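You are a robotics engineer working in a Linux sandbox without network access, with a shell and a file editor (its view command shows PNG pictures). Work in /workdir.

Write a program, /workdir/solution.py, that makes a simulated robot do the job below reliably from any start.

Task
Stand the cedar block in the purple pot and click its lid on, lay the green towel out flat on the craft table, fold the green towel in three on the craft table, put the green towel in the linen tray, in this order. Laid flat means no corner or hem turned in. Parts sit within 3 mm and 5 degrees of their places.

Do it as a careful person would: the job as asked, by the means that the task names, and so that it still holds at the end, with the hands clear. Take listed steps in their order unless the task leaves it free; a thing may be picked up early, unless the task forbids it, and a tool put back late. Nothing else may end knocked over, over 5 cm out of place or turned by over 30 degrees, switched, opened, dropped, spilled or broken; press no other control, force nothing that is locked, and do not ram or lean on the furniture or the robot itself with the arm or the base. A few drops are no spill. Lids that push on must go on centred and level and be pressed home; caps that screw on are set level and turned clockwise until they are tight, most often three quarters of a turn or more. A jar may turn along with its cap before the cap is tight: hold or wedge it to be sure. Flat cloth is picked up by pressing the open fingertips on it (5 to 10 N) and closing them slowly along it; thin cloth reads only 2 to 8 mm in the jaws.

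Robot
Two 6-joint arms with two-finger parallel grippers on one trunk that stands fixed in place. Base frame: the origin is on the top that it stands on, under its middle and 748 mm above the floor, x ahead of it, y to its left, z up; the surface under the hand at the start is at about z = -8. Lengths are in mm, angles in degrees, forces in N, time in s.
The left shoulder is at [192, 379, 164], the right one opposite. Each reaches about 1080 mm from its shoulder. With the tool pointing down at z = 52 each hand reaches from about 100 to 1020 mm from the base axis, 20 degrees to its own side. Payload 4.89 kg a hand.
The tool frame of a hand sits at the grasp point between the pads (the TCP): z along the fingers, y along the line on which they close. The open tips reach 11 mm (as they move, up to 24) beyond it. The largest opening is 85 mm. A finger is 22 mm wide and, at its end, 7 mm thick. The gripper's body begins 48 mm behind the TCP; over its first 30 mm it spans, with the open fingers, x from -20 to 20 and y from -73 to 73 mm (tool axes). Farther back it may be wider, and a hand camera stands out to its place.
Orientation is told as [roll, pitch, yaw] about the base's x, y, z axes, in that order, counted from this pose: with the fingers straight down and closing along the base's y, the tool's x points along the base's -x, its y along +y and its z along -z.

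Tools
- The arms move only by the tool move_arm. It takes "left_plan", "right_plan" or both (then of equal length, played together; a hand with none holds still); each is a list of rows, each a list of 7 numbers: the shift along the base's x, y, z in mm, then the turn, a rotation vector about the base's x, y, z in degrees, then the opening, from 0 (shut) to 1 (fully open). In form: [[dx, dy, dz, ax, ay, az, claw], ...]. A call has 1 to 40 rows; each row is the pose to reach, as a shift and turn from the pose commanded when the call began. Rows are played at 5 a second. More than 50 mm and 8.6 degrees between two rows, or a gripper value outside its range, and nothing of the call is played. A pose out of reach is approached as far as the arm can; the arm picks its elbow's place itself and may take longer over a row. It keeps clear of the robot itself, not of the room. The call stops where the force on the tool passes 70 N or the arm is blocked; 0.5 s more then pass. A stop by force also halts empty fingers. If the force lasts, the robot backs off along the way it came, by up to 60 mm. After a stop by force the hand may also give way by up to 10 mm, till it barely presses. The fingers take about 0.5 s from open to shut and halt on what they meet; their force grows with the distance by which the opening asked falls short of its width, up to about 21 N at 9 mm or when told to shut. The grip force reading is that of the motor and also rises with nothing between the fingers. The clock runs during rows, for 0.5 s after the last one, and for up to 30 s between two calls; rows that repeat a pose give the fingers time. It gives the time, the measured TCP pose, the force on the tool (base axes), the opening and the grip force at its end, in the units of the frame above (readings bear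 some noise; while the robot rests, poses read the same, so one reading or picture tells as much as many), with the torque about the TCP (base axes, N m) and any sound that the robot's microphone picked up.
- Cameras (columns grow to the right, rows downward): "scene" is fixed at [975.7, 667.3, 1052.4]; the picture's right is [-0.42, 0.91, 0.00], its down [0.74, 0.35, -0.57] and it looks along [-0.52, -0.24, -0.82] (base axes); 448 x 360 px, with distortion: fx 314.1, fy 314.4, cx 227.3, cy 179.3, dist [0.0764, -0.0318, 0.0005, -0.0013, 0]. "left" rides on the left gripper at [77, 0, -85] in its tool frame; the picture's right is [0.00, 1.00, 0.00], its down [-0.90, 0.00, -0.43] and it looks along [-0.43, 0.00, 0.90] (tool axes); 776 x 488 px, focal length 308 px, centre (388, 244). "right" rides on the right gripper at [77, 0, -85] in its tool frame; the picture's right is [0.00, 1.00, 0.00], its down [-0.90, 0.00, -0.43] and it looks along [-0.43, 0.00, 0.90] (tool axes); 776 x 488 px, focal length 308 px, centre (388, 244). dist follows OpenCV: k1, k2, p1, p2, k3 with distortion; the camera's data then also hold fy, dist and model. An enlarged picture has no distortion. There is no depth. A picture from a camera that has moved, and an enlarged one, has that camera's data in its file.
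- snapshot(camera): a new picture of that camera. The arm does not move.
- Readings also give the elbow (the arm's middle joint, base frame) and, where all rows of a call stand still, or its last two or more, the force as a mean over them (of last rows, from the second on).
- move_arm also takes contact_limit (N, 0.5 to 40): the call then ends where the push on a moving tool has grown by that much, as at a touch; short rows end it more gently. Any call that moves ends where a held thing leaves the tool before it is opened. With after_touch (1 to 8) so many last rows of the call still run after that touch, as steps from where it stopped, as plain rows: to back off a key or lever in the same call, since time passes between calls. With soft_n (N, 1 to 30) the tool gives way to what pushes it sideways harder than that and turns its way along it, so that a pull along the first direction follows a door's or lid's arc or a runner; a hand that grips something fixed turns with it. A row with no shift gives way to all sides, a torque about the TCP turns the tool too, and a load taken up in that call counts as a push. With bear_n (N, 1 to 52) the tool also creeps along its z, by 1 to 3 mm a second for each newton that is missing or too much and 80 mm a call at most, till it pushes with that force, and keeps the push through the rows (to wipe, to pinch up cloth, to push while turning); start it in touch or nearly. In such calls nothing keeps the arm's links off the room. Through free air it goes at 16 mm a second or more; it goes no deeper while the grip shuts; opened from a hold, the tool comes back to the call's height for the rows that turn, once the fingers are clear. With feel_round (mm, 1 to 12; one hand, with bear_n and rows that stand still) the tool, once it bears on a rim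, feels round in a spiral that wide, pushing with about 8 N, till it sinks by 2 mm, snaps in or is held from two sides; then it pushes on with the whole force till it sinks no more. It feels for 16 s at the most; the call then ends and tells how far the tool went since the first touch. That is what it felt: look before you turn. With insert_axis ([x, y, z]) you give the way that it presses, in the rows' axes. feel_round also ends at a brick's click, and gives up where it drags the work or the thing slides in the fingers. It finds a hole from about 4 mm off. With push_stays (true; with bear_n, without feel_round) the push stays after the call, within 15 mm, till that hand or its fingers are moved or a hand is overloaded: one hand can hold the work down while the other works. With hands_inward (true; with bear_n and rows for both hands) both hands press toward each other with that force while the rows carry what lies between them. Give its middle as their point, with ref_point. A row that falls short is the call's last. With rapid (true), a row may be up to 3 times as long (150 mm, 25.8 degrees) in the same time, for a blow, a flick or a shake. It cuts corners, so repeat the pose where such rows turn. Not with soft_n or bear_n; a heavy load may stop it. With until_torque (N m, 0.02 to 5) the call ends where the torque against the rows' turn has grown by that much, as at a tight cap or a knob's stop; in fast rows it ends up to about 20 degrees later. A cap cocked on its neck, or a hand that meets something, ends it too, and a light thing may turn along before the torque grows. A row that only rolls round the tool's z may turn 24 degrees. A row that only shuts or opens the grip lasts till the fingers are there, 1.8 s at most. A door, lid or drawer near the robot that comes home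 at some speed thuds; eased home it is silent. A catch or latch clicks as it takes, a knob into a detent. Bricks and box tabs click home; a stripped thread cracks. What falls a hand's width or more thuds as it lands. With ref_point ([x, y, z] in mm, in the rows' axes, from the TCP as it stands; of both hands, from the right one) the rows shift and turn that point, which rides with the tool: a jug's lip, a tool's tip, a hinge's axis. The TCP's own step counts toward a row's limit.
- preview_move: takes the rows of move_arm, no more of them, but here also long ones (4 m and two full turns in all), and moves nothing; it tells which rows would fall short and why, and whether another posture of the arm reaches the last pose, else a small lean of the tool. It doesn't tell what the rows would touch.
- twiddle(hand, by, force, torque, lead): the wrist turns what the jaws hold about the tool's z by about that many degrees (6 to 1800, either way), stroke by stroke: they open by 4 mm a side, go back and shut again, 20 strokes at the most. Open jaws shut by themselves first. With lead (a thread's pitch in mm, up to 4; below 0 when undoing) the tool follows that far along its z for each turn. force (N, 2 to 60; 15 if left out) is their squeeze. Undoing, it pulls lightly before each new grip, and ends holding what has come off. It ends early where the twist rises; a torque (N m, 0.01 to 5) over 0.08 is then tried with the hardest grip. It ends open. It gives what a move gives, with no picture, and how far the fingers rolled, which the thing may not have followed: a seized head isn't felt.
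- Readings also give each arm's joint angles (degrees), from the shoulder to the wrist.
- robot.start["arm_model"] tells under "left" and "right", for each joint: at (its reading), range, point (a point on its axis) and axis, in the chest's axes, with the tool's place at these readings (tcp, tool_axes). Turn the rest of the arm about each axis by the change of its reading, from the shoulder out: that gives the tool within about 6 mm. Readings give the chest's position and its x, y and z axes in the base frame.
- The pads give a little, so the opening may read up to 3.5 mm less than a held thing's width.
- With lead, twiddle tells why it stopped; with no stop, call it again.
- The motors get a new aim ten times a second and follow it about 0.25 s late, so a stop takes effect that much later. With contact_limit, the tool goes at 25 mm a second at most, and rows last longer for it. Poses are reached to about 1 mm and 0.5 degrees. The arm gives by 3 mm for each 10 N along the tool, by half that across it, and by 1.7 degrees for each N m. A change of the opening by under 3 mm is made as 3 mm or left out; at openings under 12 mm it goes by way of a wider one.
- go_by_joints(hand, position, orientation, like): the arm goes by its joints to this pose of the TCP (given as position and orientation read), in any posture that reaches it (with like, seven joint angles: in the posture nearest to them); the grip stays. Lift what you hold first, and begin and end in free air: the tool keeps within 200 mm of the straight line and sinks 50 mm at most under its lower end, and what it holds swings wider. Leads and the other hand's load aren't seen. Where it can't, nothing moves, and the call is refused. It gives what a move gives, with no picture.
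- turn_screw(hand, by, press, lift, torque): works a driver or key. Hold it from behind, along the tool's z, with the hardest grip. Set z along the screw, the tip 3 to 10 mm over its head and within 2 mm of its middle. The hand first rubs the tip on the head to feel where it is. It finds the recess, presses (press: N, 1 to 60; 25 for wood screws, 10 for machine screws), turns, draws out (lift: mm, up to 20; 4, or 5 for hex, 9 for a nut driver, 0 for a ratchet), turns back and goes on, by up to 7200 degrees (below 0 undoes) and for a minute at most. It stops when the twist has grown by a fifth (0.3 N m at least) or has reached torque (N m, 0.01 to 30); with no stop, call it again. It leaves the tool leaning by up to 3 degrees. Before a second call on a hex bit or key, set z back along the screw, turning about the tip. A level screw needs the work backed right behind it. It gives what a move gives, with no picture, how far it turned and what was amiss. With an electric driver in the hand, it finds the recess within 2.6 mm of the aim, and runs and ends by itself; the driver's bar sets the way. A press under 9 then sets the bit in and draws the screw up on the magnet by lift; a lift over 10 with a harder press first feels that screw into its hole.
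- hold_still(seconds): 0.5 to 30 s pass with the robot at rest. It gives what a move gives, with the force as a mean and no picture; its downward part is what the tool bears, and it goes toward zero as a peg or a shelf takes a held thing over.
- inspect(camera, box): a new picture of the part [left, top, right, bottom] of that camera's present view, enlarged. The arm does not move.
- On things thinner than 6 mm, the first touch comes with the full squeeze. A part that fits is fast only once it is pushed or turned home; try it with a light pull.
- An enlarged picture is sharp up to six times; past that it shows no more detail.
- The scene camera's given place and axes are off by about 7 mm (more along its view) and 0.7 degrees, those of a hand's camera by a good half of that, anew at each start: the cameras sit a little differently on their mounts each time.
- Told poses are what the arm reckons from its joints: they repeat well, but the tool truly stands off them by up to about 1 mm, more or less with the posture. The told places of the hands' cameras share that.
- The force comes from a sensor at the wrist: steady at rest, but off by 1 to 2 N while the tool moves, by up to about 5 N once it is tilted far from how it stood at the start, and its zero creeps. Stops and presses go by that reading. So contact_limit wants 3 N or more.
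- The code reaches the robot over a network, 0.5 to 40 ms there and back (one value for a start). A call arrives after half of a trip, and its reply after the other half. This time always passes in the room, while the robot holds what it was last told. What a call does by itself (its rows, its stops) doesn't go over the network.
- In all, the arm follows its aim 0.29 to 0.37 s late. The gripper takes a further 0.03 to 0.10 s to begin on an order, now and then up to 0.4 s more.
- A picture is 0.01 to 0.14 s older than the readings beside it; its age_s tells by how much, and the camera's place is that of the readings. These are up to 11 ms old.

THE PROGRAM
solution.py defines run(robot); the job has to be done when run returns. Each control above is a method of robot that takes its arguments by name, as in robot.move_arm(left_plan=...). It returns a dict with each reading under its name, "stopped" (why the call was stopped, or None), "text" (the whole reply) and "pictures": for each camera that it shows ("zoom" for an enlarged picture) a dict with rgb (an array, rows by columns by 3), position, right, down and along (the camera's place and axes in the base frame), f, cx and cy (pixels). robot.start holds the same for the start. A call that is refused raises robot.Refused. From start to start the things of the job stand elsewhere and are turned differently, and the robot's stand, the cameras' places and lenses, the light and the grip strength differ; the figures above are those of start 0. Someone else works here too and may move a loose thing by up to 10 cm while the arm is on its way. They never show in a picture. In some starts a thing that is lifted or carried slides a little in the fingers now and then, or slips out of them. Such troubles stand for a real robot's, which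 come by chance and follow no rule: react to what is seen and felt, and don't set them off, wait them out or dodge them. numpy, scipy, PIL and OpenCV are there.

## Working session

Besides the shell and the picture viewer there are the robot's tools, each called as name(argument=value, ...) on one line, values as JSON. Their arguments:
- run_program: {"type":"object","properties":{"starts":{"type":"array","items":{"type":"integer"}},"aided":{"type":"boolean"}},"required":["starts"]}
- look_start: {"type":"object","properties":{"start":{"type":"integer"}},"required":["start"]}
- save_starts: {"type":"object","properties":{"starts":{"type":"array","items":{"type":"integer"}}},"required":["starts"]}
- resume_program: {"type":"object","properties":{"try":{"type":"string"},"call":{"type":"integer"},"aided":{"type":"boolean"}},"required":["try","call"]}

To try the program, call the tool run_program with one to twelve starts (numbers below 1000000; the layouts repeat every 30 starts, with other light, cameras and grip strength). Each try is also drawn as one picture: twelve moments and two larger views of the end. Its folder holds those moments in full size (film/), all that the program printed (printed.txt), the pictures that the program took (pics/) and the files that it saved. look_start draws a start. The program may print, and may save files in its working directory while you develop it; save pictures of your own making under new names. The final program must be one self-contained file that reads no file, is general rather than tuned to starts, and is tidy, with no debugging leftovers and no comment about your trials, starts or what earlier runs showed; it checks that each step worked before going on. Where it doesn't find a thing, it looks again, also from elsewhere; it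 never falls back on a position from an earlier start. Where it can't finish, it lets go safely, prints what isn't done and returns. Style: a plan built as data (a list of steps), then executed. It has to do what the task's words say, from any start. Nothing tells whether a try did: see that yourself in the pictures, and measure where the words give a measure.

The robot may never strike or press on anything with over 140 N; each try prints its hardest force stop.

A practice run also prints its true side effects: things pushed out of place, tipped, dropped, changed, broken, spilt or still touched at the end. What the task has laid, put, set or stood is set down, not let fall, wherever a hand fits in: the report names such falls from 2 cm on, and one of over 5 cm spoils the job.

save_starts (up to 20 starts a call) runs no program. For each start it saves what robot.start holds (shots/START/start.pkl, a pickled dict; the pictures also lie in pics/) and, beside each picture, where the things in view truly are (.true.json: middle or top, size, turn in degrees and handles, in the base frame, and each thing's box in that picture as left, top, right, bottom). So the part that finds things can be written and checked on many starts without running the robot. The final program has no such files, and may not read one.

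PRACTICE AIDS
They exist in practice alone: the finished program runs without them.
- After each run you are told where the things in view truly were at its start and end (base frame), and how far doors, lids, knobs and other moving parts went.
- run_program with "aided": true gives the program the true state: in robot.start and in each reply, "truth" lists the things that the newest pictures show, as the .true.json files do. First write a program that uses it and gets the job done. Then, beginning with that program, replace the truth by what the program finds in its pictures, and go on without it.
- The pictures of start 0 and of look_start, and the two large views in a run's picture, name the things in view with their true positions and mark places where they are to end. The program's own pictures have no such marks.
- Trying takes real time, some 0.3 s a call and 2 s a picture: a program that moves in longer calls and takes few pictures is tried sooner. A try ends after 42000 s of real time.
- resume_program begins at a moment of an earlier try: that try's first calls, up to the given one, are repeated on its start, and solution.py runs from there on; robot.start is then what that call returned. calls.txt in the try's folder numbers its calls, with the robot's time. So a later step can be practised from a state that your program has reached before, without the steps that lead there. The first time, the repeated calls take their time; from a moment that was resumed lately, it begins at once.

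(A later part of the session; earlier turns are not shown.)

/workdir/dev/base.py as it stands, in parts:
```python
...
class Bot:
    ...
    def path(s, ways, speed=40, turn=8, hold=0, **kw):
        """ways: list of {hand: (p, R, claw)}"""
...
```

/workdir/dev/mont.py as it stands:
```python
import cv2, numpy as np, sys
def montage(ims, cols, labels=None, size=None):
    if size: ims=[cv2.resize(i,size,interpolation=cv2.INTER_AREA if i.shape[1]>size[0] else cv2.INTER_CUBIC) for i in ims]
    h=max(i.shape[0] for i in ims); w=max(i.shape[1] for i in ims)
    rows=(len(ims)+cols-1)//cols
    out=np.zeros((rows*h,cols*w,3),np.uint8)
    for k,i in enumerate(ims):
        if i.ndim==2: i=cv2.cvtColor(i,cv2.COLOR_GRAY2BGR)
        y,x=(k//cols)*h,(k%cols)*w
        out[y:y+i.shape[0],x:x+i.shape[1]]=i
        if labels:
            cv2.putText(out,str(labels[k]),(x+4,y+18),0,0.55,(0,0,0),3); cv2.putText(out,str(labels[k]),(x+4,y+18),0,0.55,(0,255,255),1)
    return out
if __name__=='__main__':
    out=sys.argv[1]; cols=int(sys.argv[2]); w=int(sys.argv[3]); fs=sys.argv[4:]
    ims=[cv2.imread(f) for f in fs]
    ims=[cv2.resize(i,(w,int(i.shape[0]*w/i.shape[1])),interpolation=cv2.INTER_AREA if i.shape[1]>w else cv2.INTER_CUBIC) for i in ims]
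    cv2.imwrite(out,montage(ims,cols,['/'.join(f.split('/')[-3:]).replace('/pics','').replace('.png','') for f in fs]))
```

run_program(starts=[31,32,36,40,43,53,58,77,85,109], aided=true)

```text
start 31: the program ran to its end; ended at 69 s after 64 calls; force stops 0; side effects: none; picture: runs/013_start31/film.png
truly, at the start (base frame, mm): moth guard pot middle [267.0, 193.0, 12.0], turned -84.0 degrees; cedar block middle [280.0, 297.0, 14.0], turned 67.0 degrees; vented lid middle [275.0, 108.0, 11.0], turned -84.0 degrees; green towel middle [366.0, -86.0, 19.0], its own corners [[299.0, -121.0, -4.0], [334.0, -194.0, -4.0], [333.0, -149.0, 67.0], [502.0, 46.0, 23.0]], 22% lying open; linen top [356.0, -490.0, -1.0], turned -102.0 degrees; linen tray middle [356.0, -490.0, 11.0], turned -102.0 degrees; small yellow t-shirt middle [630.0, 291.0, 25.0], its own corners (two of the hem, then the upper outer ends) [[551.0, 289.0, -5.0], [623.0, 295.0, -5.0], [676.0, 191.0, -6.0], [578.0, 370.0, -6.0]], the middle of its top edge [713.0, 266.0, -2.0], 21% lying open; little grey board middle [267.0, 193.0, -1.0], turned -84.0 degrees; bead organiser red lid middle [834.0, 303.0, 39.0], turned to -0.0 degrees (shut 0.0, open 110.0)
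truly, at the end (base frame, mm): moth guard pot middle [268.0, 193.0, 12.0], turned -84.0 degrees; vented lid middle [268.0, 193.0, 30.0], turned -83.0 degrees; green towel middle [366.0, -86.0, 19.0], its own corners [[299.0, -121.0, -4.0], [334.0, -194.0, -4.0], [333.0, -149.0, 67.0], [502.0, 46.0, 23.0]], 22% lying open; linen top [356.0, -490.0, -1.0], turned -102.0 degrees; little grey board middle [267.0, 193.0, -1.0], turned -84.0 degrees; small yellow t-shirt middle [630.0, 291.0, 25.0], its own corners (two of the hem, then the upper outer ends) [[551.0, 289.0, -5.0], [623.0, 295.0, -5.0], [676.0, 191.0, -6.0], [578.0, 370.0, -6.0]], the middle of its top edge [713.0, 266.0, -2.0], 21% lying open
truly, parts that move: bead organiser red lid turns from 0 (shut) to 110 (open) degrees: -0 at the start, -0 to -0 on the way, -0 at the end

start 32: the program crashed; ended at 33 s after 36 calls; force stops 0; side effects: none; picture: runs/013_start32/film.png
truly, at the start (base frame, mm): moth guard pot middle [220.0, 321.0, 18.0], turned 80.0 degrees; cedar block middle [222.0, 390.0, 20.0], turned -99.0 degrees; vented lid middle [196.0, 228.0, 17.0], turned -99.0 degrees; green towel middle [225.0, 34.0, 22.0], its own corners [[156.0, 5.0, 2.0], [194.0, -70.0, 2.0], [210.0, -65.0, 21.0], [327.0, 194.0, 35.0]], 26% lying open; craft table top [255.0, -8.0, -1.0], turned -91.0 degrees; linen top [397.0, -344.0, 5.0], turned -95.0 degrees; small yellow t-shirt middle [555.0, 424.0, 31.0], its own corners (two of the hem, then the upper outer ends) [[476.0, 421.0, 1.0], [548.0, 428.0, 1.0], [601.0, 324.0, 0.0], [502.0, 502.0, 0.0]], the middle of its top edge [638.0, 399.0, 4.0], 21% lying open; bead organiser red lid middle [758.0, 437.0, 45.0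], turned to -0.0 degrees (shut 0.0, open 110.0); bead organiser orange lid middle [798.0, 436.0, 45.0], turned to -0.0 degrees (shut 0.0, open 110.0); white sock roll middle [602.0, 328.0, -107.0], turned 156.0 degrees; bead organiser yellow lid middle [838.0, 435.0, 45.0], turned to -0.0 degrees (shut 0.0, open 110.0); little grey board middle [210.0, 312.0, 5.0], turned -99.0 degrees; pink sock roll middle [600.0, 243.0, -107.0], turned 109.0 degrees; linen tray middle [397.0, -344.0, 17.0], turned -95.0 degrees; bead organiser middle [857.0, 437.0, 31.0], turned -1.0 degrees; bead organiser green lid middle [877.0, 434.0, 45.0], turned to -0.0 degrees (shut 0.0, open 110.0)
truly, at the end (base frame, mm): moth guard pot middle [220.0, 321.0, 18.0], turned 80.0 degrees; cedar block middle [222.0, 390.0, 20.0], turned -99.0 degrees; vented lid middle [196.0, 228.0, 17.0], turned -99.0 degrees; green towel middle [225.0, 34.0, 22.0], its own corners [[156.0, 5.0, 2.0], [194.0, -70.0, 2.0], [210.0, -65.0, 21.0], [327.0, 194.0, 35.0]], 26% lying open; craft table top [255.0, -8.0, -1.0], turned -91.0 degrees; linen top [397.0, -344.0, 5.0], turned -95.0 degrees; little grey board middle [210.0, 312.0, 5.0], turned -99.0 degrees; small yellow t-shirt middle [555.0, 424.0, 31.0], its own corners (two of the hem, then the upper outer ends) [[476.0, 421.0, 1.0], [548.0, 428.0, 1.0], [601.0, 324.0, 0.0], [502.0, 502.0, 0.0]], the middle of its top edge [638.0, 399.0, 4.0], 21% lying open; white sock roll middle [602.0, 328.0, -107.0], turned 156.0 degrees; linen tray middle [397.0, -344.0, 17.0], turned -95.0 degrees; pink sock roll middle [600.0, 243.0, -107.0], turned 109.0 degrees
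truly, parts that move: bead organiser red lid turns from 0 (shut) to 110 (open) degrees: -0 at the start, -0 to -0 on the way, -0 at the end; bead organiser orange lid turns from 0 (shut) to 110 (open) degrees: -0 at the start, -0 to -0 on the way, -0 at the end; bead organiser yellow lid turns from 0 (shut) to 110 (open) degrees: -0 at the start, -0 to -0 on the way, -0 at the end; bead organiser green lid turns from 0 (shut) to 110 (open) degrees: -0 at the start, -0 to -0 on the way, -0 at the end
Traceback (most recent call last):
  File "solution.py", line 151, in run
    b.go(left=(P('moth guard pot')+[0,0,20], None, None), speed=3, contact_limit=4); S('bi')
    ~~~~^^^^^^^^^^^^^^^^^^^^^^^^^^^^^^^^^^^^^^^^^^^^^^^^^^^^^^^^^^^^^^^^^^^^^^^^^^^
  File "solution.py", line 55, in go
    return s.path([{h: kw.pop(h) for h in HANDS if h in kw}], **kw)
           ~~~~~~^^^^^^^^^^^^^^^^^^^^^^^^^^^^^^^^^^^^^^^^^^^^^^^^^^
  File "solution.py", line 48, in path
    s.last = s.r.move_arm(**plans, **kw)
             ~~~~~~~~~~~~^^^^^^^^^^^^^^^
Refused: row 1 steps farther than a row can; nothing moved

start 36: the program crashed; ended at 39 s after 36 calls; force stops 0; side effects: none; picture: runs/013_start36/film.png
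truly, at the start (base frame, mm): moth guard pot middle [238.0, 321.0, 17.0], turned -79.0 degrees; cedar block middle [194.0, 405.0, 19.0], turned 12.0 degrees; vented lid middle [254.0, 238.0, 15.0], turned -79.0 degrees; green towel middle [351.0, 89.0, 20.0], its own corners [[285.0, 50.0, 1.0], [331.0, -19.0, 1.0], [451.0, -25.0, 25.0], [466.0, 258.0, 13.0]], 34% lying open; linen top [422.0, -323.0, 4.0], turned -80.0 degrees; linen tray middle [422.0, -323.0, 15.0], turned -80.0 degrees; beige project tray middle [535.0, 29.0, -129.0], turned -86.0 degrees
truly, at the end (base frame, mm): moth guard pot middle [238.0, 321.0, 17.0], turned -79.0 degrees; cedar block middle [194.0, 405.0, 19.0], turned 12.0 degrees; vented lid middle [254.0, 238.0, 15.0], turned -79.0 degrees; green towel middle [351.0, 89.0, 20.0], its own corners [[285.0, 50.0, 1.0], [331.0, -19.0, 1.0], [451.0, -25.0, 25.0], [466.0, 258.0, 13.0]], 34% lying open; linen top [422.0, -323.0, 4.0], turned -80.0 degrees; little grey board middle [238.0, 321.0, 3.0], turned -79.0 degrees; small yellow t-shirt middle [579.0, 472.0, 29.0], its own corners (two of the hem, then the upper outer ends) [[500.0, 462.0, -1.0], [572.0, 475.0, -1.0], [635.0, 377.0, -1.0], [519.0, 545.0, -1.0]], the middle of its top edge [664.0, 455.0, 3.0], 21% lying open; linen tray middle [422.0, -323.0, 15.0], turned -80.0 degrees
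Traceback (most recent call last):
  File "solution.py", line 151, in run
    b.go(left=(P('moth guard pot')+[0,0,20], None, None), speed=3, contact_limit=4); S('bi')
    ~~~~^^^^^^^^^^^^^^^^^^^^^^^^^^^^^^^^^^^^^^^^^^^^^^^^^^^^^^^^^^^^^^^^^^^^^^^^^^^
  File "solution.py", line 55, in go
    return s.path([{h: kw.pop(h) for h in HANDS if h in kw}], **kw)
           ~~~~~~^^^^^^^^^^^^^^^^^^^^^^^^^^^^^^^^^^^^^^^^^^^^^^^^^^
  File "solution.py", line 48, in path
    s.last = s.r.move_arm(**plans, **kw)
             ~~~~~~~~~~~~^^^^^^^^^^^^^^^
Refused: row 1 steps farther than a row can; nothing moved

start 40: the program ran to its end; ended at 69 s after 64 calls; force stops 0; side effects: none; picture: runs/013_start40/film.png
truly, at the start (base frame, mm): moth guard pot middle [288.0, 413.0, 12.0], turned -108.0 degrees; cedar block middle [290.0, 510.0, 14.0], turned -132.0 degrees; vented lid middle [261.0, 332.0, 11.0], turned -108.0 degrees; green towel middle [356.0, 133.0, 16.0], its own corners [[288.0, 101.0, -4.0], [323.0, 28.0, -4.0], [442.0, 1.0, 14.0], [495.0, 283.0, 6.0]], 34% lying open; craft table top [351.0, 90.0, -7.0], turned -91.0 degrees; linen top [339.0, -274.0, -1.0], turned -95.0 degrees
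truly, at the end (base frame, mm): moth guard pot middle [289.0, 414.0, 12.0], turned -108.0 degrees; cedar block middle [289.0, 414.0, 18.0], turned -133.0 degrees; vented lid middle [261.0, 332.0, 11.0], turned -108.0 degrees; green towel middle [356.0, 133.0, 16.0], its own corners [[288.0, 101.0, -4.0], [323.0, 28.0, -4.0], [442.0, 1.0, 14.0], [495.0, 283.0, 6.0]], 34% lying open; craft table top [351.0, 90.0, -7.0], turned -91.0 degrees; linen top [339.0, -274.0, -1.0], turned -95.0 degrees; little grey board middle [288.0, 413.0, -1.0], turned -108.0 degrees; small yellow t-shirt middle [647.0, 524.0, 25.0], its own corners (two of the hem, then the upper outer ends) [[568.0, 521.0, -5.0], [641.0, 527.0, -5.0], [695.0, 424.0, -6.0], [594.0, 602.0, -6.0]], the middle of its top edge [731.0, 499.0, -2.0], 21% lying open

start 43: the program crashed; ended at 37 s after 36 calls; force stops 0; side effects: none; picture: runs/013_start43/film.png
truly, at the start (base frame, mm): moth guard pot middle [226.0, 311.0, 10.0], turned -88.0 degrees; cedar block middle [203.0, 401.0, 12.0], turned 40.0 degrees; vented lid middle [228.0, 226.0, 9.0], turned -88.0 degrees; green towel middle [398.0, 38.0, 13.0], its own corners [[333.0, -2.0, -6.0], [380.0, -70.0, -6.0], [502.0, -74.0, 20.0], [510.0, 210.0, 7.0]], 33% lying open; craft table top [316.0, 0.0, -9.0], turned -86.0 degrees; linen top [501.0, -331.0, -3.0], turned -93.0 degrees; linen tray middle [501.0, -331.0, 9.0], turned -93.0 degrees
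truly, at the end (base frame, mm): moth guard pot middle [226.0, 311.0, 10.0], turned -88.0 degrees; cedar block middle [203.0, 401.0, 12.0], turned 40.0 degrees; vented lid middle [228.0, 226.0, 9.0], turned -88.0 degrees; green towel middle [398.0, 38.0, 13.0], its own corners [[333.0, -2.0, -6.0], [380.0, -70.0, -6.0], [502.0, -74.0, 20.0], [510.0, 210.0, 7.0]], 33% lying open; craft table top [316.0, 0.0, -9.0], turned -86.0 degrees; linen top [501.0, -331.0, -3.0], turned -93.0 degrees; little grey board middle [226.0, 311.0, -3.0], turned -88.0 degrees; small yellow t-shirt middle [569.0, 461.0, 23.0], its own corners (two of the hem, then the upper outer ends) [[490.0, 450.0, -7.0], [562.0, 464.0, -7.0], [625.0, 366.0, -8.0], [508.0, 533.0, -8.0]], the middle of its top edge [654.0, 445.0, -4.0], 21% lying open; linen tray middle [501.0, -331.0, 9.0], turned -93.0 degrees
Traceback (most recent call last):
  File "solution.py", line 151, in run
    b.go(left=(P('moth guard pot')+[0,0,20], None, None), speed=3, contact_limit=4); S('bi')
    ~~~~^^^^^^^^^^^^^^^^^^^^^^^^^^^^^^^^^^^^^^^^^^^^^^^^^^^^^^^^^^^^^^^^^^^^^^^^^^^
  File "solution.py", line 55, in go
    return s.path([{h: kw.pop(h) for h in HANDS if h in kw}], **kw)
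           ~~~~~~^^^^^^^^^^^^^^^^^^^^^^^^^^^^^^^^^^^^^^^^^^^^^^^^^^
  File "solution.py", line 48, in path
    s.last = s.r.move_arm(**plans, **kw)
             ~~~~~~~~~~~~^^^^^^^^^^^^^^^
Refused: row 1 steps farther than a row can; nothing moved

start 53: the program crashed; ended at 34 s after 36 calls; force stops 0; side effects: none; picture: runs/013_start53/film.png
truly, at the start (base frame, mm): moth guard pot middle [204.0, 274.0, 17.0], turned -102.0 degrees; cedar block middle [220.0, 352.0, 19.0], turned -102.0 degrees; vented lid middle [187.0, 190.0, 15.0], turned -102.0 degrees; green towel middle [287.0, 0.0, 20.0], its own corners [[219.0, -32.0, 1.0], [255.0, -106.0, 1.0], [348.0, -131.0, 8.0], [429.0, 142.0, 12.0]], 33% lying open; linen top [456.0, -351.0, 4.0], turned -89.0 degrees; linen tray middle [456.0, -351.0, 15.0], turned -89.0 degrees; ball of teal chunky wool middle [769.0, 775.0, 53.0], turned 3.0 degrees
truly, at the end (base frame, mm): moth guard pot middle [204.0, 274.0, 17.0], turned -102.0 degrees; cedar block middle [220.0, 352.0, 19.0], turned -102.0 degrees; vented lid middle [187.0, 190.0, 15.0], turned -102.0 degrees; green towel middle [287.0, 0.0, 20.0], its own corners [[219.0, -32.0, 1.0], [255.0, -106.0, 1.0], [348.0, -131.0, 8.0], [429.0, 142.0, 12.0]], 33% lying open; linen top [456.0, -351.0, 4.0], turned -89.0 degrees; little grey board middle [204.0, 274.0, 3.0], turned -102.0 degrees; small yellow t-shirt middle [564.0, 414.0, 29.0], its own corners (two of the hem, then the upper outer ends) [[485.0, 406.0, -1.0], [557.0, 418.0, -1.0], [617.0, 318.0, -1.0], [506.0, 489.0, -1.0]], the middle of its top edge [648.0, 395.0, 3.0], 21% lying open; linen tray middle [456.0, -351.0, 15.0], turned -89.0 degrees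; white sock roll middle [618.0, 322.0, -108.0], turned 160.0 degrees
Traceback (most recent call last):
  File "solution.py", line 151, in run
    b.go(left=(P('moth guard pot')+[0,0,20], None, None), speed=3, contact_limit=4); S('bi')
    ~~~~^^^^^^^^^^^^^^^^^^^^^^^^^^^^^^^^^^^^^^^^^^^^^^^^^^^^^^^^^^^^^^^^^^^^^^^^^^^
  File "solution.py", line 55, in go
    return s.path([{h: kw.pop(h) for h in HANDS if h in kw}], **kw)
           ~~~~~~^^^^^^^^^^^^^^^^^^^^^^^^^^^^^^^^^^^^^^^^^^^^^^^^^^
  File "solution.py", line 48, in path
    s.last = s.r.move_arm(**plans, **kw)
             ~~~~~~~~~~~~^^^^^^^^^^^^^^^
Refused: row 1 steps farther than a row can; nothing moved

start 58: the program ran to its end; ended at 67 s after 64 calls; force stops 0; side effects: none; picture: runs/013_start58/film.png
truly, at the start (base frame, mm): moth guard pot middle [284.0, 209.0, 12.0], turned 172.0 degrees; cedar block middle [292.0, 285.0, 14.0], turned -107.0 degrees; vented lid middle [244.0, 127.0, 11.0], turned -107.0 degrees; green towel middle [344.0, -53.0, 16.0], its own corners [[277.0, -80.0, -4.0], [311.0, -155.0, -4.0], [349.0, -119.0, 10.0], [487.0, 97.0, 7.0]], 30% lying open; craft table top [304.0, -121.0, -7.0], turned -96.0 degrees; linen top [383.0, -473.0, -1.0], turned -93.0 degrees; small yellow t-shirt middle [639.0, 284.0, 25.0], its own corners (two of the hem, then the upper outer ends) [[560.0, 288.0, -5.0], [632.0, 288.0, -5.0], [677.0, 180.0, -6.0], [593.0, 366.0, -6.0]], the middle of its top edge [719.0, 252.0, -2.0], 21% lying open; linen tray middle [383.0, -473.0, 11.0], turned -93.0 degrees; little grey board middle [269.0, 208.0, -1.0], turned -107.0 degrees; bead organiser red lid middle [842.0, 280.0, 39.0], turned to -0.0 degrees (shut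 0.0, open 110.0); long divider middle [485.0, -434.0, -122.0], turned -6.0 degrees
truly, at the end (base frame, mm): moth guard pot middle [284.0, 209.0, 12.0], turned 172.0 degrees; vented lid middle [284.0, 209.0, 30.0], turned -107.0 degrees; green towel middle [344.0, -53.0, 16.0], its own corners [[277.0, -80.0, -4.0], [311.0, -155.0, -4.0], [349.0, -119.0, 10.0], [487.0, 97.0, 7.0]], 30% lying open; craft table top [304.0, -121.0, -7.0], turned -96.0 degrees; linen top [383.0, -473.0, -1.0], turned -93.0 degrees; little grey board middle [269.0, 208.0, -1.0], turned -107.0 degrees; small yellow t-shirt middle [639.0, 284.0, 25.0], its own corners (two of the hem, then the upper outer ends) [[560.0, 288.0, -5.0], [632.0, 288.0, -5.0], [677.0, 180.0, -6.0], [593.0, 366.0, -6.0]], the middle of its top edge [719.0, 252.0, -2.0], 21% lying open; white sock roll middle [678.0, 184.0, -113.0], turned 151.0 degrees
truly, parts that move: bead organiser red lid turns from 0 (shut) to 110 (open) degrees: -0 at the start, -0 to -0 on the way, -0 at the end

start 77: the program ran to its end; ended at 67 s after 64 calls; force stops 0; side effects: none; picture: runs/013_start77/film.png
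truly, at the start (base frame, mm): moth guard pot middle [277.0, 421.0, 18.0], turned -100.0 degrees; cedar block middle [291.0, 500.0, 20.0], turned -100.0 degrees; vented lid middle [249.0, 338.0, 16.0], turned 37.0 degrees; green towel middle [353.0, 148.0, 22.0], its own corners [[281.0, 125.0, 1.0], [306.0, 47.0, 2.0], [335.0, 64.0, 33.0], [515.0, 271.0, 18.0]], 28% lying open; craft table top [337.0, 100.0, -1.0], turned -93.0 degrees; linen top [346.0, -267.0, 5.0], turned -85.0 degrees; linen tray middle [346.0, -267.0, 16.0], turned -85.0 degrees
truly, at the end (base frame, mm): moth guard pot middle [278.0, 421.0, 18.0], turned -100.0 degrees; cedar block middle [270.0, 417.0, 24.0], turned -99.0 degrees; vented lid middle [249.0, 338.0, 16.0], turned 37.0 degrees; green towel middle [353.0, 148.0, 22.0], its own corners [[281.0, 125.0, 1.0], [306.0, 47.0, 2.0], [335.0, 64.0, 33.0], [515.0, 271.0, 18.0]], 28% lying open; craft table top [337.0, 100.0, -1.0], turned -93.0 degrees; linen top [346.0, -267.0, 5.0], turned -85.0 degrees; little grey board middle [277.0, 421.0, 4.0], turned -100.0 degrees; small yellow t-shirt middle [647.0, 524.0, 30.0], its own corners (two of the hem, then the upper outer ends) [[568.0, 524.0, 0.0], [640.0, 528.0, 0.0], [691.0, 423.0, 0.0], [596.0, 604.0, 0.0]], the middle of its top edge [729.0, 497.0, 4.0], 21% lying open; linen tray middle [346.0, -267.0, 16.0], turned -85.0 degrees

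start 85: the program ran to its end; ended at 67 s after 64 calls; force stops 0; side effects: none; picture: runs/013_start85/film.png
truly, at the start (base frame, mm): moth guard pot middle [284.0, 336.0, 10.0], turned 169.0 degrees; cedar block middle [288.0, 397.0, 12.0], turned -96.0 degrees; vented lid middle [272.0, 233.0, 8.0], turned -96.0 degrees; green towel middle [412.0, 31.0, 13.0], its own corners [[336.0, 14.0, -6.0], [358.0, -66.0, -6.0], [463.0, -110.0, 21.0], [581.0, 145.0, 8.0]], 32% lying open; craft table top [335.0, -20.0, -9.0], turned -96.0 degrees; linen top [328.0, -359.0, -3.0], turned -97.0 degrees; small yellow t-shirt middle [670.0, 385.0, 23.0], its own corners (two of the hem, then the upper outer ends) [[590.0, 390.0, -8.0], [663.0, 390.0, -8.0], [708.0, 282.0, -8.0], [624.0, 468.0, -8.0]], the middle of its top edge [750.0, 354.0, -4.0], 21% lying open; bead organiser red lid middle [873.0, 382.0, 37.0], turned to -0.0 degrees (shut 0.0, open 110.0); linen tray middle [328.0, -359.0, 8.0], turned -97.0 degrees; little grey board middle [280.0, 318.0, -4.0], turned -96.0 degrees
truly, at the end (base frame, mm): moth guard pot middle [284.0, 336.0, 10.0], turned 170.0 degrees; cedar block middle [288.0, 397.0, 12.0], turned -96.0 degrees; vented lid middle [284.0, 336.0, 27.0], turned -96.0 degrees; green towel middle [412.0, 31.0, 13.0], its own corners [[336.0, 14.0, -6.0], [358.0, -66.0, -6.0], [463.0, -110.0, 21.0], [581.0, 145.0, 8.0]], 32% lying open; craft table top [335.0, -20.0, -9.0], turned -96.0 degrees; linen top [328.0, -359.0, -3.0], turned -97.0 degrees; little grey board middle [280.0, 318.0, -4.0], turned -96.0 degrees; small yellow t-shirt middle [670.0, 385.0, 23.0], its own corners (two of the hem, then the upper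 outer ends) [[590.0, 390.0, -8.0], [663.0, 390.0, -8.0], [708.0, 282.0, -8.0], [624.0, 468.0, -8.0]], the middle of its top edge [750.0, 354.0, -4.0], 21% lying open
truly, parts that move: bead organiser red lid turns from 0 (shut) to 110 (open) degrees: -0 at the start, -0 to -0 on the way, -0 at the end

start 109: the program ran to its end; ended at 70 s after 64 calls; force stops 0; side effects: none; picture: runs/013_start109/film.png
truly, at the start (base frame, mm): moth guard pot middle [308.0, 258.0, 9.0], turned 174.0 degrees; cedar block middle [325.0, 321.0, 11.0], turned -106.0 degrees; vented lid middle [279.0, 163.0, 8.0], turned -106.0 degrees; green towel middle [388.0, -51.0, 13.0], its own corners [[314.0, -70.0, -7.0], [334.0, -148.0, -7.0], [442.0, -196.0, 10.0], [550.0, 67.0, 7.0]], 34% lying open; linen top [354.0, -458.0, -4.0], turned -86.0 degrees; small yellow t-shirt middle [671.0, 307.0, 22.0], its own corners (two of the hem, then the upper outer ends) [[591.0, 313.0, -8.0], [664.0, 312.0, -8.0], [707.0, 203.0, -9.0], [626.0, 390.0, -9.0]], the middle of its top edge [751.0, 275.0, -5.0], 21% lying open; little grey board middle [302.0, 244.0, -4.0], turned -106.0 degrees; linen tray middle [354.0, -458.0, 8.0], turned -86.0 degrees
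truly, at the end (base frame, mm): moth guard pot middle [309.0, 258.0, 9.0], turned 174.0 degrees; vented lid middle [309.0, 258.0, 27.0], turned -105.0 degrees; green towel middle [388.0, -51.0, 13.0], its own corners [[314.0, -70.0, -7.0], [334.0, -148.0, -7.0], [442.0, -196.0, 10.0], [550.0, 67.0, 7.0]], 34% lying open; linen top [354.0, -458.0, -4.0], turned -86.0 degrees; little grey board middle [303.0, 244.0, -4.0], turned -106.0 degrees; small yellow t-shirt middle [671.0, 307.0, 22.0], its own corners (two of the hem, then the upper outer ends) [[591.0, 313.0, -8.0], [664.0, 312.0, -8.0], [707.0, 203.0, -9.0], [626.0, 390.0, -9.0]], the middle of its top edge [751.0, 275.0, -5.0], 21% lying open
```

```bash
cd /workdir; cat runs/013_start31/log.txt | cut -c1-220
```

```text
2 oL1 1.9 [429.9 260.2 400.3] 85.2 [0.8, 0.8, 0.7]
2 oR1 1.9 [429.9 260.2 400.3] 85.2 [0.8, 0.8, 0.7]
4 oL2 3.4 [559.9 199.1 399.7] 85.2 [0.4, 0.0, 0.7]
4 oR2 3.4 [559.9 199.1 399.7] 85.2 [0.4, 0.0, 0.7]
8 c0 6.8 [275.   23.  147.1] 85.2 [1.6, 1.3, 0.1]
9 c1 8.4 [275.2  82.8 103. ] 85.2 [0.4, -0.2, 0.8]
12 c2 11.7 [339.9 107.9 191.3] 85.2 [0.4, -0.7, 0.2]
14 c3 13.6 [341.6 107.7  72.9] 85.2 [0.9, 1.1, 1.2]
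17 c4 16.9 [275.4 132.8 102.5] 85.2 [0.7, -0.3, 0.1]
19 c5 18.6 [274.5 194.7 147.2] 85.2 [-0.1, -1.2, -0.2]
23    TEXT ["stopped in row 14 (left hand): the force on the tool changed by as much as was asked; the commanded pose now lies on the row's line, as far along as the tool got"]
23 touch 24.3 [0.5, -0.1, 1.4]
26 bn 26.4 [280.4 373.8  98.6] 85.2 [0.5, 0.3, 0.1]
28 bh 27.9 [279.4 297.   69.4] 68.0 [0.1, 0.1, 1.1]
30 bd 30.6 [280.1 297.2  41.3] 60.0 [0.3, 0.1, 0.5]
32 bg 31.9 [280.  297.3  41.3] 30.0 [0.4, 0.3, 0.6]
34    moved cedar block [280.0, 297.0, 14.0] [280.0, 297.0, 48.0] 0 tcp [279.5 297.4  74.7]
34 bl 33.2 [279.5 297.4  74.7] 30.0 [0.0, 0.7, -0.8]
37    moved cedar block [280.0, 297.0, 48.0] [267.0, 192.0, 47.0] 0 tcp [267.5 192.7  73.8]
37 bo 35.3 [267.5 192.7  73.8] 30.0 [0.4, -0.1, 0.0]
40    TEXT ["stopped in row 10 (left hand): the force on the tool changed by as much as was asked; the commanded pose now lies on the row's line, as far along as the tool got"]
41    moved cedar block [267.0, 192.0, 47.0] [267.0, 192.0, 21.0] 0 tcp [266.8 193.   48.3]
41 bi 38.1 [266.8 193.   48.3] 30.0 [0.8, 0.2, 1.1]
44    moved cedar block [267.0, 192.0, 21.0] [265.0, 190.0, 18.0] 0 tcp [266.8 192.8  84.5]
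44 bp 41.8 [266.8 192.8  84.5] 85.2 [0.1, -0.3, 0.7]
46 pn 43.0 [267.1 270.2 100.1] 85.2 [0.4, -0.5, 0.0]
48 lh 44.9 [274.7 108.   82.1] 85.2 [0.3, 0.0, 0.7]
52 lg 48.5 [275.3 108.   29.5] 54.4 [0.1, 0.2, 2.4]
54    moved vented lid [275.0, 108.0, 11.0] [275.0, 108.0, 50.0] 0 tcp [274.9 108.1  68.8]
54 ll 49.8 [274.9 108.1  68.8] 54.4 [0.0, -0.1, -0.2]
58    moved vented lid [275.0, 108.0, 50.0] [267.0, 193.0, 51.0] 0 tcp [267.2 192.7  68.5]
58 lo 51.7 [267.2 192.7  68.5] 57.2 [0.7, 0.2, 0.1]
62    TEXT ["stopped in row 13 (left hand): the force on the tool changed by as much as was asked; the commanded pose now lies on the row's line, as far along as the tool got"]
62    moved vented lid [267.0, 193.0, 51.0] [268.0, 193.0, 31.0] 0 tcp [267.8 192.9  48.9]
62 li 54.8 [267.8 192.9  48.9] 57.6 [0.7, 0.2, 1.6]
68    TEXT ["stopped in row 9 (left hand): the force on the tool changed by as much as was asked; the commanded pose now lies on the row's line, as far along as the tool got"]
68 top [267.5 193.1  66.3]
71 press 15 [268.1 192.8  65.4] [0.1, 0.3, 14.3] ['stopped', 'text', 't', 'chest position', 'chest axes', 'truth', 'pictures']
74    TEXT ['heard: snap']
74 press 30 [268.8 192.6  64.2] [-1.9, 1.1, 29.0] ['stopped', 'text', 't', 'chest position', 'chest axes', 'heard', 'truth', 'pictures']
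76 press 48 [269.8 192.1  64. ] [-4.1, 2.2, 45.9] ['stopped', 'text', 't', 'chest position', 'chest axes', 'truth', 'pictures']
79 end 69.1 [266.8 193.1  97.3] 85.2 [0.7, 0.0, -0.3]
```

```bash
cd /workdir; for s in 32 40 77 85; do echo == $s; grep -E " (c[0-5]|b[a-z]|l[a-z]|touch|moved|TEXT|press) " runs/013_start$s/log.txt | grep -v "changed by as much" | cut -c1-130 | sed -E 's/^[0-9]+ +//; s/\[.stopped., .text.*//' | head -$([ $s = 85 ] && echo 30 || echo 16) | tail -n +$([ $s = 32 ] && echo 1 || echo 7); done; grep -h -A1 heard runs/013_*/log.txt | cut -c1-80; grep -h touch runs/013_*/log.txt | cut -c1-16 | tr '\n' ' '
```

```text
== 32
c0 7.1 [196.2 142.6 153. ] 85.2 [0.8, 1.8, 0.4]
c1 8.9 [196.6 202.2 107.6] 85.2 [-0.2, -0.6, 0.2]
c2 12.2 [260.7 228.4 198.7] 85.2 [-0.4, -0.3, -0.6]
c3 14.2 [262.2 228.1  78.5] 85.2 [-0.5, -0.6, 0.7]
c4 17.6 [196.2 252.7 108.7] 85.2 [-0.1, -0.7, -0.2]
TEXT ["left hand out of reach, approached as far as the arm can: row 1 (row 1: the arm would meet the robot's body; short by
c5 18.5 [196.5 254.9 110.1] 85.2 [0.0, -0.8, -0.2]
touch 24.3 [0.0, -0.2, 0.4]
TEXT ["left hand out of reach, approached as far as the arm can: row 3 (row 3: the arm would meet the robot's body; short by
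bn 25.4 [261.2 428.2 104.2] 84.7 [0.4, -0.5, -0.2]
TEXT ["left hand out of reach, approached as far as the arm can: row 1 (row 1: the arm would meet the robot's body; short by
bh 26.3 [261.2 428.3 104.2] 76.8 [0.5, -0.5, -0.1]
TEXT ["left hand out of reach, approached as far as the arm can: row 1 (row 1: the arm would meet the robot's body; short by
TEXT ["left hand out of reach, approached as far as the arm can: row 1 (row 1: the arm would meet the robot's body; short by
bd 28.8 [260.3 428.3 103.1] 60.0 [0.0, -0.8, 0.0]
bg 30.1 [260.3 428.3 103.1] 17.5 [-0.1, -0.6, -0.2]
== 40
c5 19.8 [261.4 358.8 103.4] 85.2 [0.2, 0.0, -0.2]
touch 24.1 [0.7, 0.6, 1.1]
bn 27.8 [289.9 586.6  98.9] 85.2 [0.3, 0.0, -0.2]
bh 29.3 [289.9 510.3  69.2] 68.4 [0.5, -0.2, 0.5]
bd 31.5 [290.2 509.1  41. ] 59.2 [0.3, 0.5, 0.3]
bg 33.0 [290.2 509.3  41.3] 29.6 [0.0, -0.2, 1.1]
moved cedar block [290.0, 510.0, 14.0] [290.0, 510.0, 47.0] 0 tcp [289.9 509.1  73.9]
bl 34.5 [289.9 509.1  73.9] 29.6 [0.7, -0.8, -0.2]
moved cedar block [290.0, 510.0, 47.0] [288.0, 414.0, 47.0] 0 tcp [288.2 413.6  74.2]
bo 36.4 [288.2 413.6  74.2] 29.6 [0.5, 0.4, -0.2]
== 77
TEXT ["left hand out of reach, approached as far as the arm can: row 1 (row 1: the arm would meet the robot's body; short by
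c5 19.6 [255.8 360.7 105.7] 85.2 [0.5, -0.6, -0.3]
touch 23.3 [-0.1, -0.3, 0.7]
bn 26.7 [291.  576.6 105.8] 84.8 [0.0, -0.6, 0.0]
bh 28.2 [290.8 500.6  74.6] 68.8 [0.1, -0.1, 0.3]
bd 30.4 [291.1 499.9  47.3] 59.6 [0.4, 0.1, 0.2]
bg 31.7 [291.1 499.9  47.6] 29.6 [0.0, 0.1, 1.0]
moved cedar block [291.0, 499.0, 20.0] [291.0, 499.0, 52.0] 0 tcp [291.1 499.8  80.1]
bl 33.0 [291.1 499.8  80.1] 29.6 [0.4, -0.1, -0.4]
moved cedar block [291.0, 499.0, 52.0] [277.0, 421.0, 52.0] 0 tcp [276.7 421.2  79.7]
== 85
c5 17.6 [271.7 294.2 126.8] 85.0 [-0.8, -0.5, 0.5]
touch 23.8 [-0.2, 0.0, 1.0]
bn 25.3 [288.6 474.4  97. ] 85.0 [-0.2, 0.3, -0.3]
bh 26.7 [287.8 397.1  66.4] 67.9 [0.2, 0.6, -0.2]
TEXT ["left hand out of reach, approached as far as the arm can: row 3 (row 3: the arm would meet the robot's body; short by
bd 29.3 [287.8 397.1  51. ] 59.8 [-0.5, -0.1, 0.6]
bg 30.7 [287.8 397.1  51.1] 17.1 [0.1, -0.3, 1.0]
bl 31.9 [287.6 396.6  84.2] 17.1 [-0.6, 0.5, -0.3]
bo 33.6 [284.  336.4  83.6] 17.1 [-0.7, 0.8, -0.5]
bi 37.0 [284.3 336.3  43.4] 17.1 [-0.6, 0.9, 0.2]
bp 40.4 [284.1 335.8  80. ] 85.0 [-0.9, 0.3, -0.3]
lh 43.4 [271.2 232.5  79.1] 85.0 [-0.4, 1.0, -0.4]
lg 47.0 [272.2 233.6  27.4] 54.9 [-2.0, 1.0, 3.9]
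moved vented lid [272.0, 233.0, 8.0] [271.0, 233.0, 48.0] 0 tcp [271.6 233.5  66.7]
ll 48.2 [271.6 233.5  66.7] 54.9 [-0.1, 0.9, -0.5]
moved vented lid [271.0, 233.0, 48.0] [283.0, 335.0, 48.0] 0 tcp [283.1 335.8  66.9]
lo 50.3 [283.1 335.8  66.9] 57.0 [-0.8, -0.3, -0.1]
moved vented lid [283.0, 335.0, 48.0] [283.0, 335.0, 33.0] 0 tcp [283.6 336.   51.5]
li 52.8 [283.6 336.   51.5] 57.7 [-0.5, 0.2, 0.1]
press 15 [284.2 335.9  63.2] [-1.0, 0.4, 15.0] 
TEXT ['heard: snap']
press 30 [284.8 336.   62. ] [-4.2, -1.3, 30.3] 
press 48 [285.9 336.2  61.7] [-5.5, -0.4, 46.9] 
moved vented lid [283.0, 335.0, 33.0] [284.0, 336.0, 27.0] 0 tcp [283.2 336.   95.4]
76    TEXT ['heard: snap']
76 press 30 [309.9 257.4  61.1] [-2.8, 0.3, 29.4] ['stopped', 'text', 't', 'ches
79 press 48 [311.2 257.1  60.8] [-4.3, -0.2, 45.8] ['stopped', 'text', 't', 'che
--
74    TEXT ['heard: snap']
74 press 30 [268.8 192.6  64.2] [-1.9, 1.1, 29.0] ['stopped', 'text', 't', 'ches
76 press 48 [269.8 192.1  64. ] [-4.1, 2.2, 45.9] ['stopped', 'text', 't', 'ches
--
89    TEXT ['heard: snap']
89 press 30 [284.5 208.2  64.6] [-4.2, 2.3, 30.0] ['stopped', 'text', 't', 'ches
93 press 48 [284.7 208.1  64.3] [-8.2, 3.2, 47.6] ['stopped', 'text', 't', 'ches
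--
68    TEXT ['heard: snap']
68 press 30 [284.8 336.   62. ] [-4.2, -1.3, 30.3] ['stopped', 'text', 't', 'che
71 press 48 [285.9 336.2  61.7] [-5.5, -0.4, 46.9] ['stopped', 'text', 't', 'che
24 touch 24.1 [0 23 touch 24.3 [0 29 touch 24.3 [0 25 touch 23.6 [0 25 touch 24.1 [0 25 touch 24.4 [0 23 touch 23.9 [- 30 touch 24.5 [- 24 touch 23.3 [- 22 touch 23.8 [- 
```

```bash
cd /workdir; python3 - <<'EOF'
import pickle, cv2, sys
sys.path.insert(0,'dev')
from mont import montage
ims=[];lab=[]
for s,tags in ((31,['oL1','oR1','oL2','oR2']),(109,['bn','bh','bl','bp']),(58,['pn','lh','lo','end'])):
    for tag,q,K,p,R in pickle.load(open(f'runs/013_start{s}/shots.pkl','rb')):
        if tag in tags: ims.append(cv2.imdecode(q['rgb'],1)[...,::-1].copy()); lab.append(f'{s} {tag}')
cv2.imwrite('view/a.png',montage(ims,4,lab,(465,293)))
EOF
```

```text
(no output)
```

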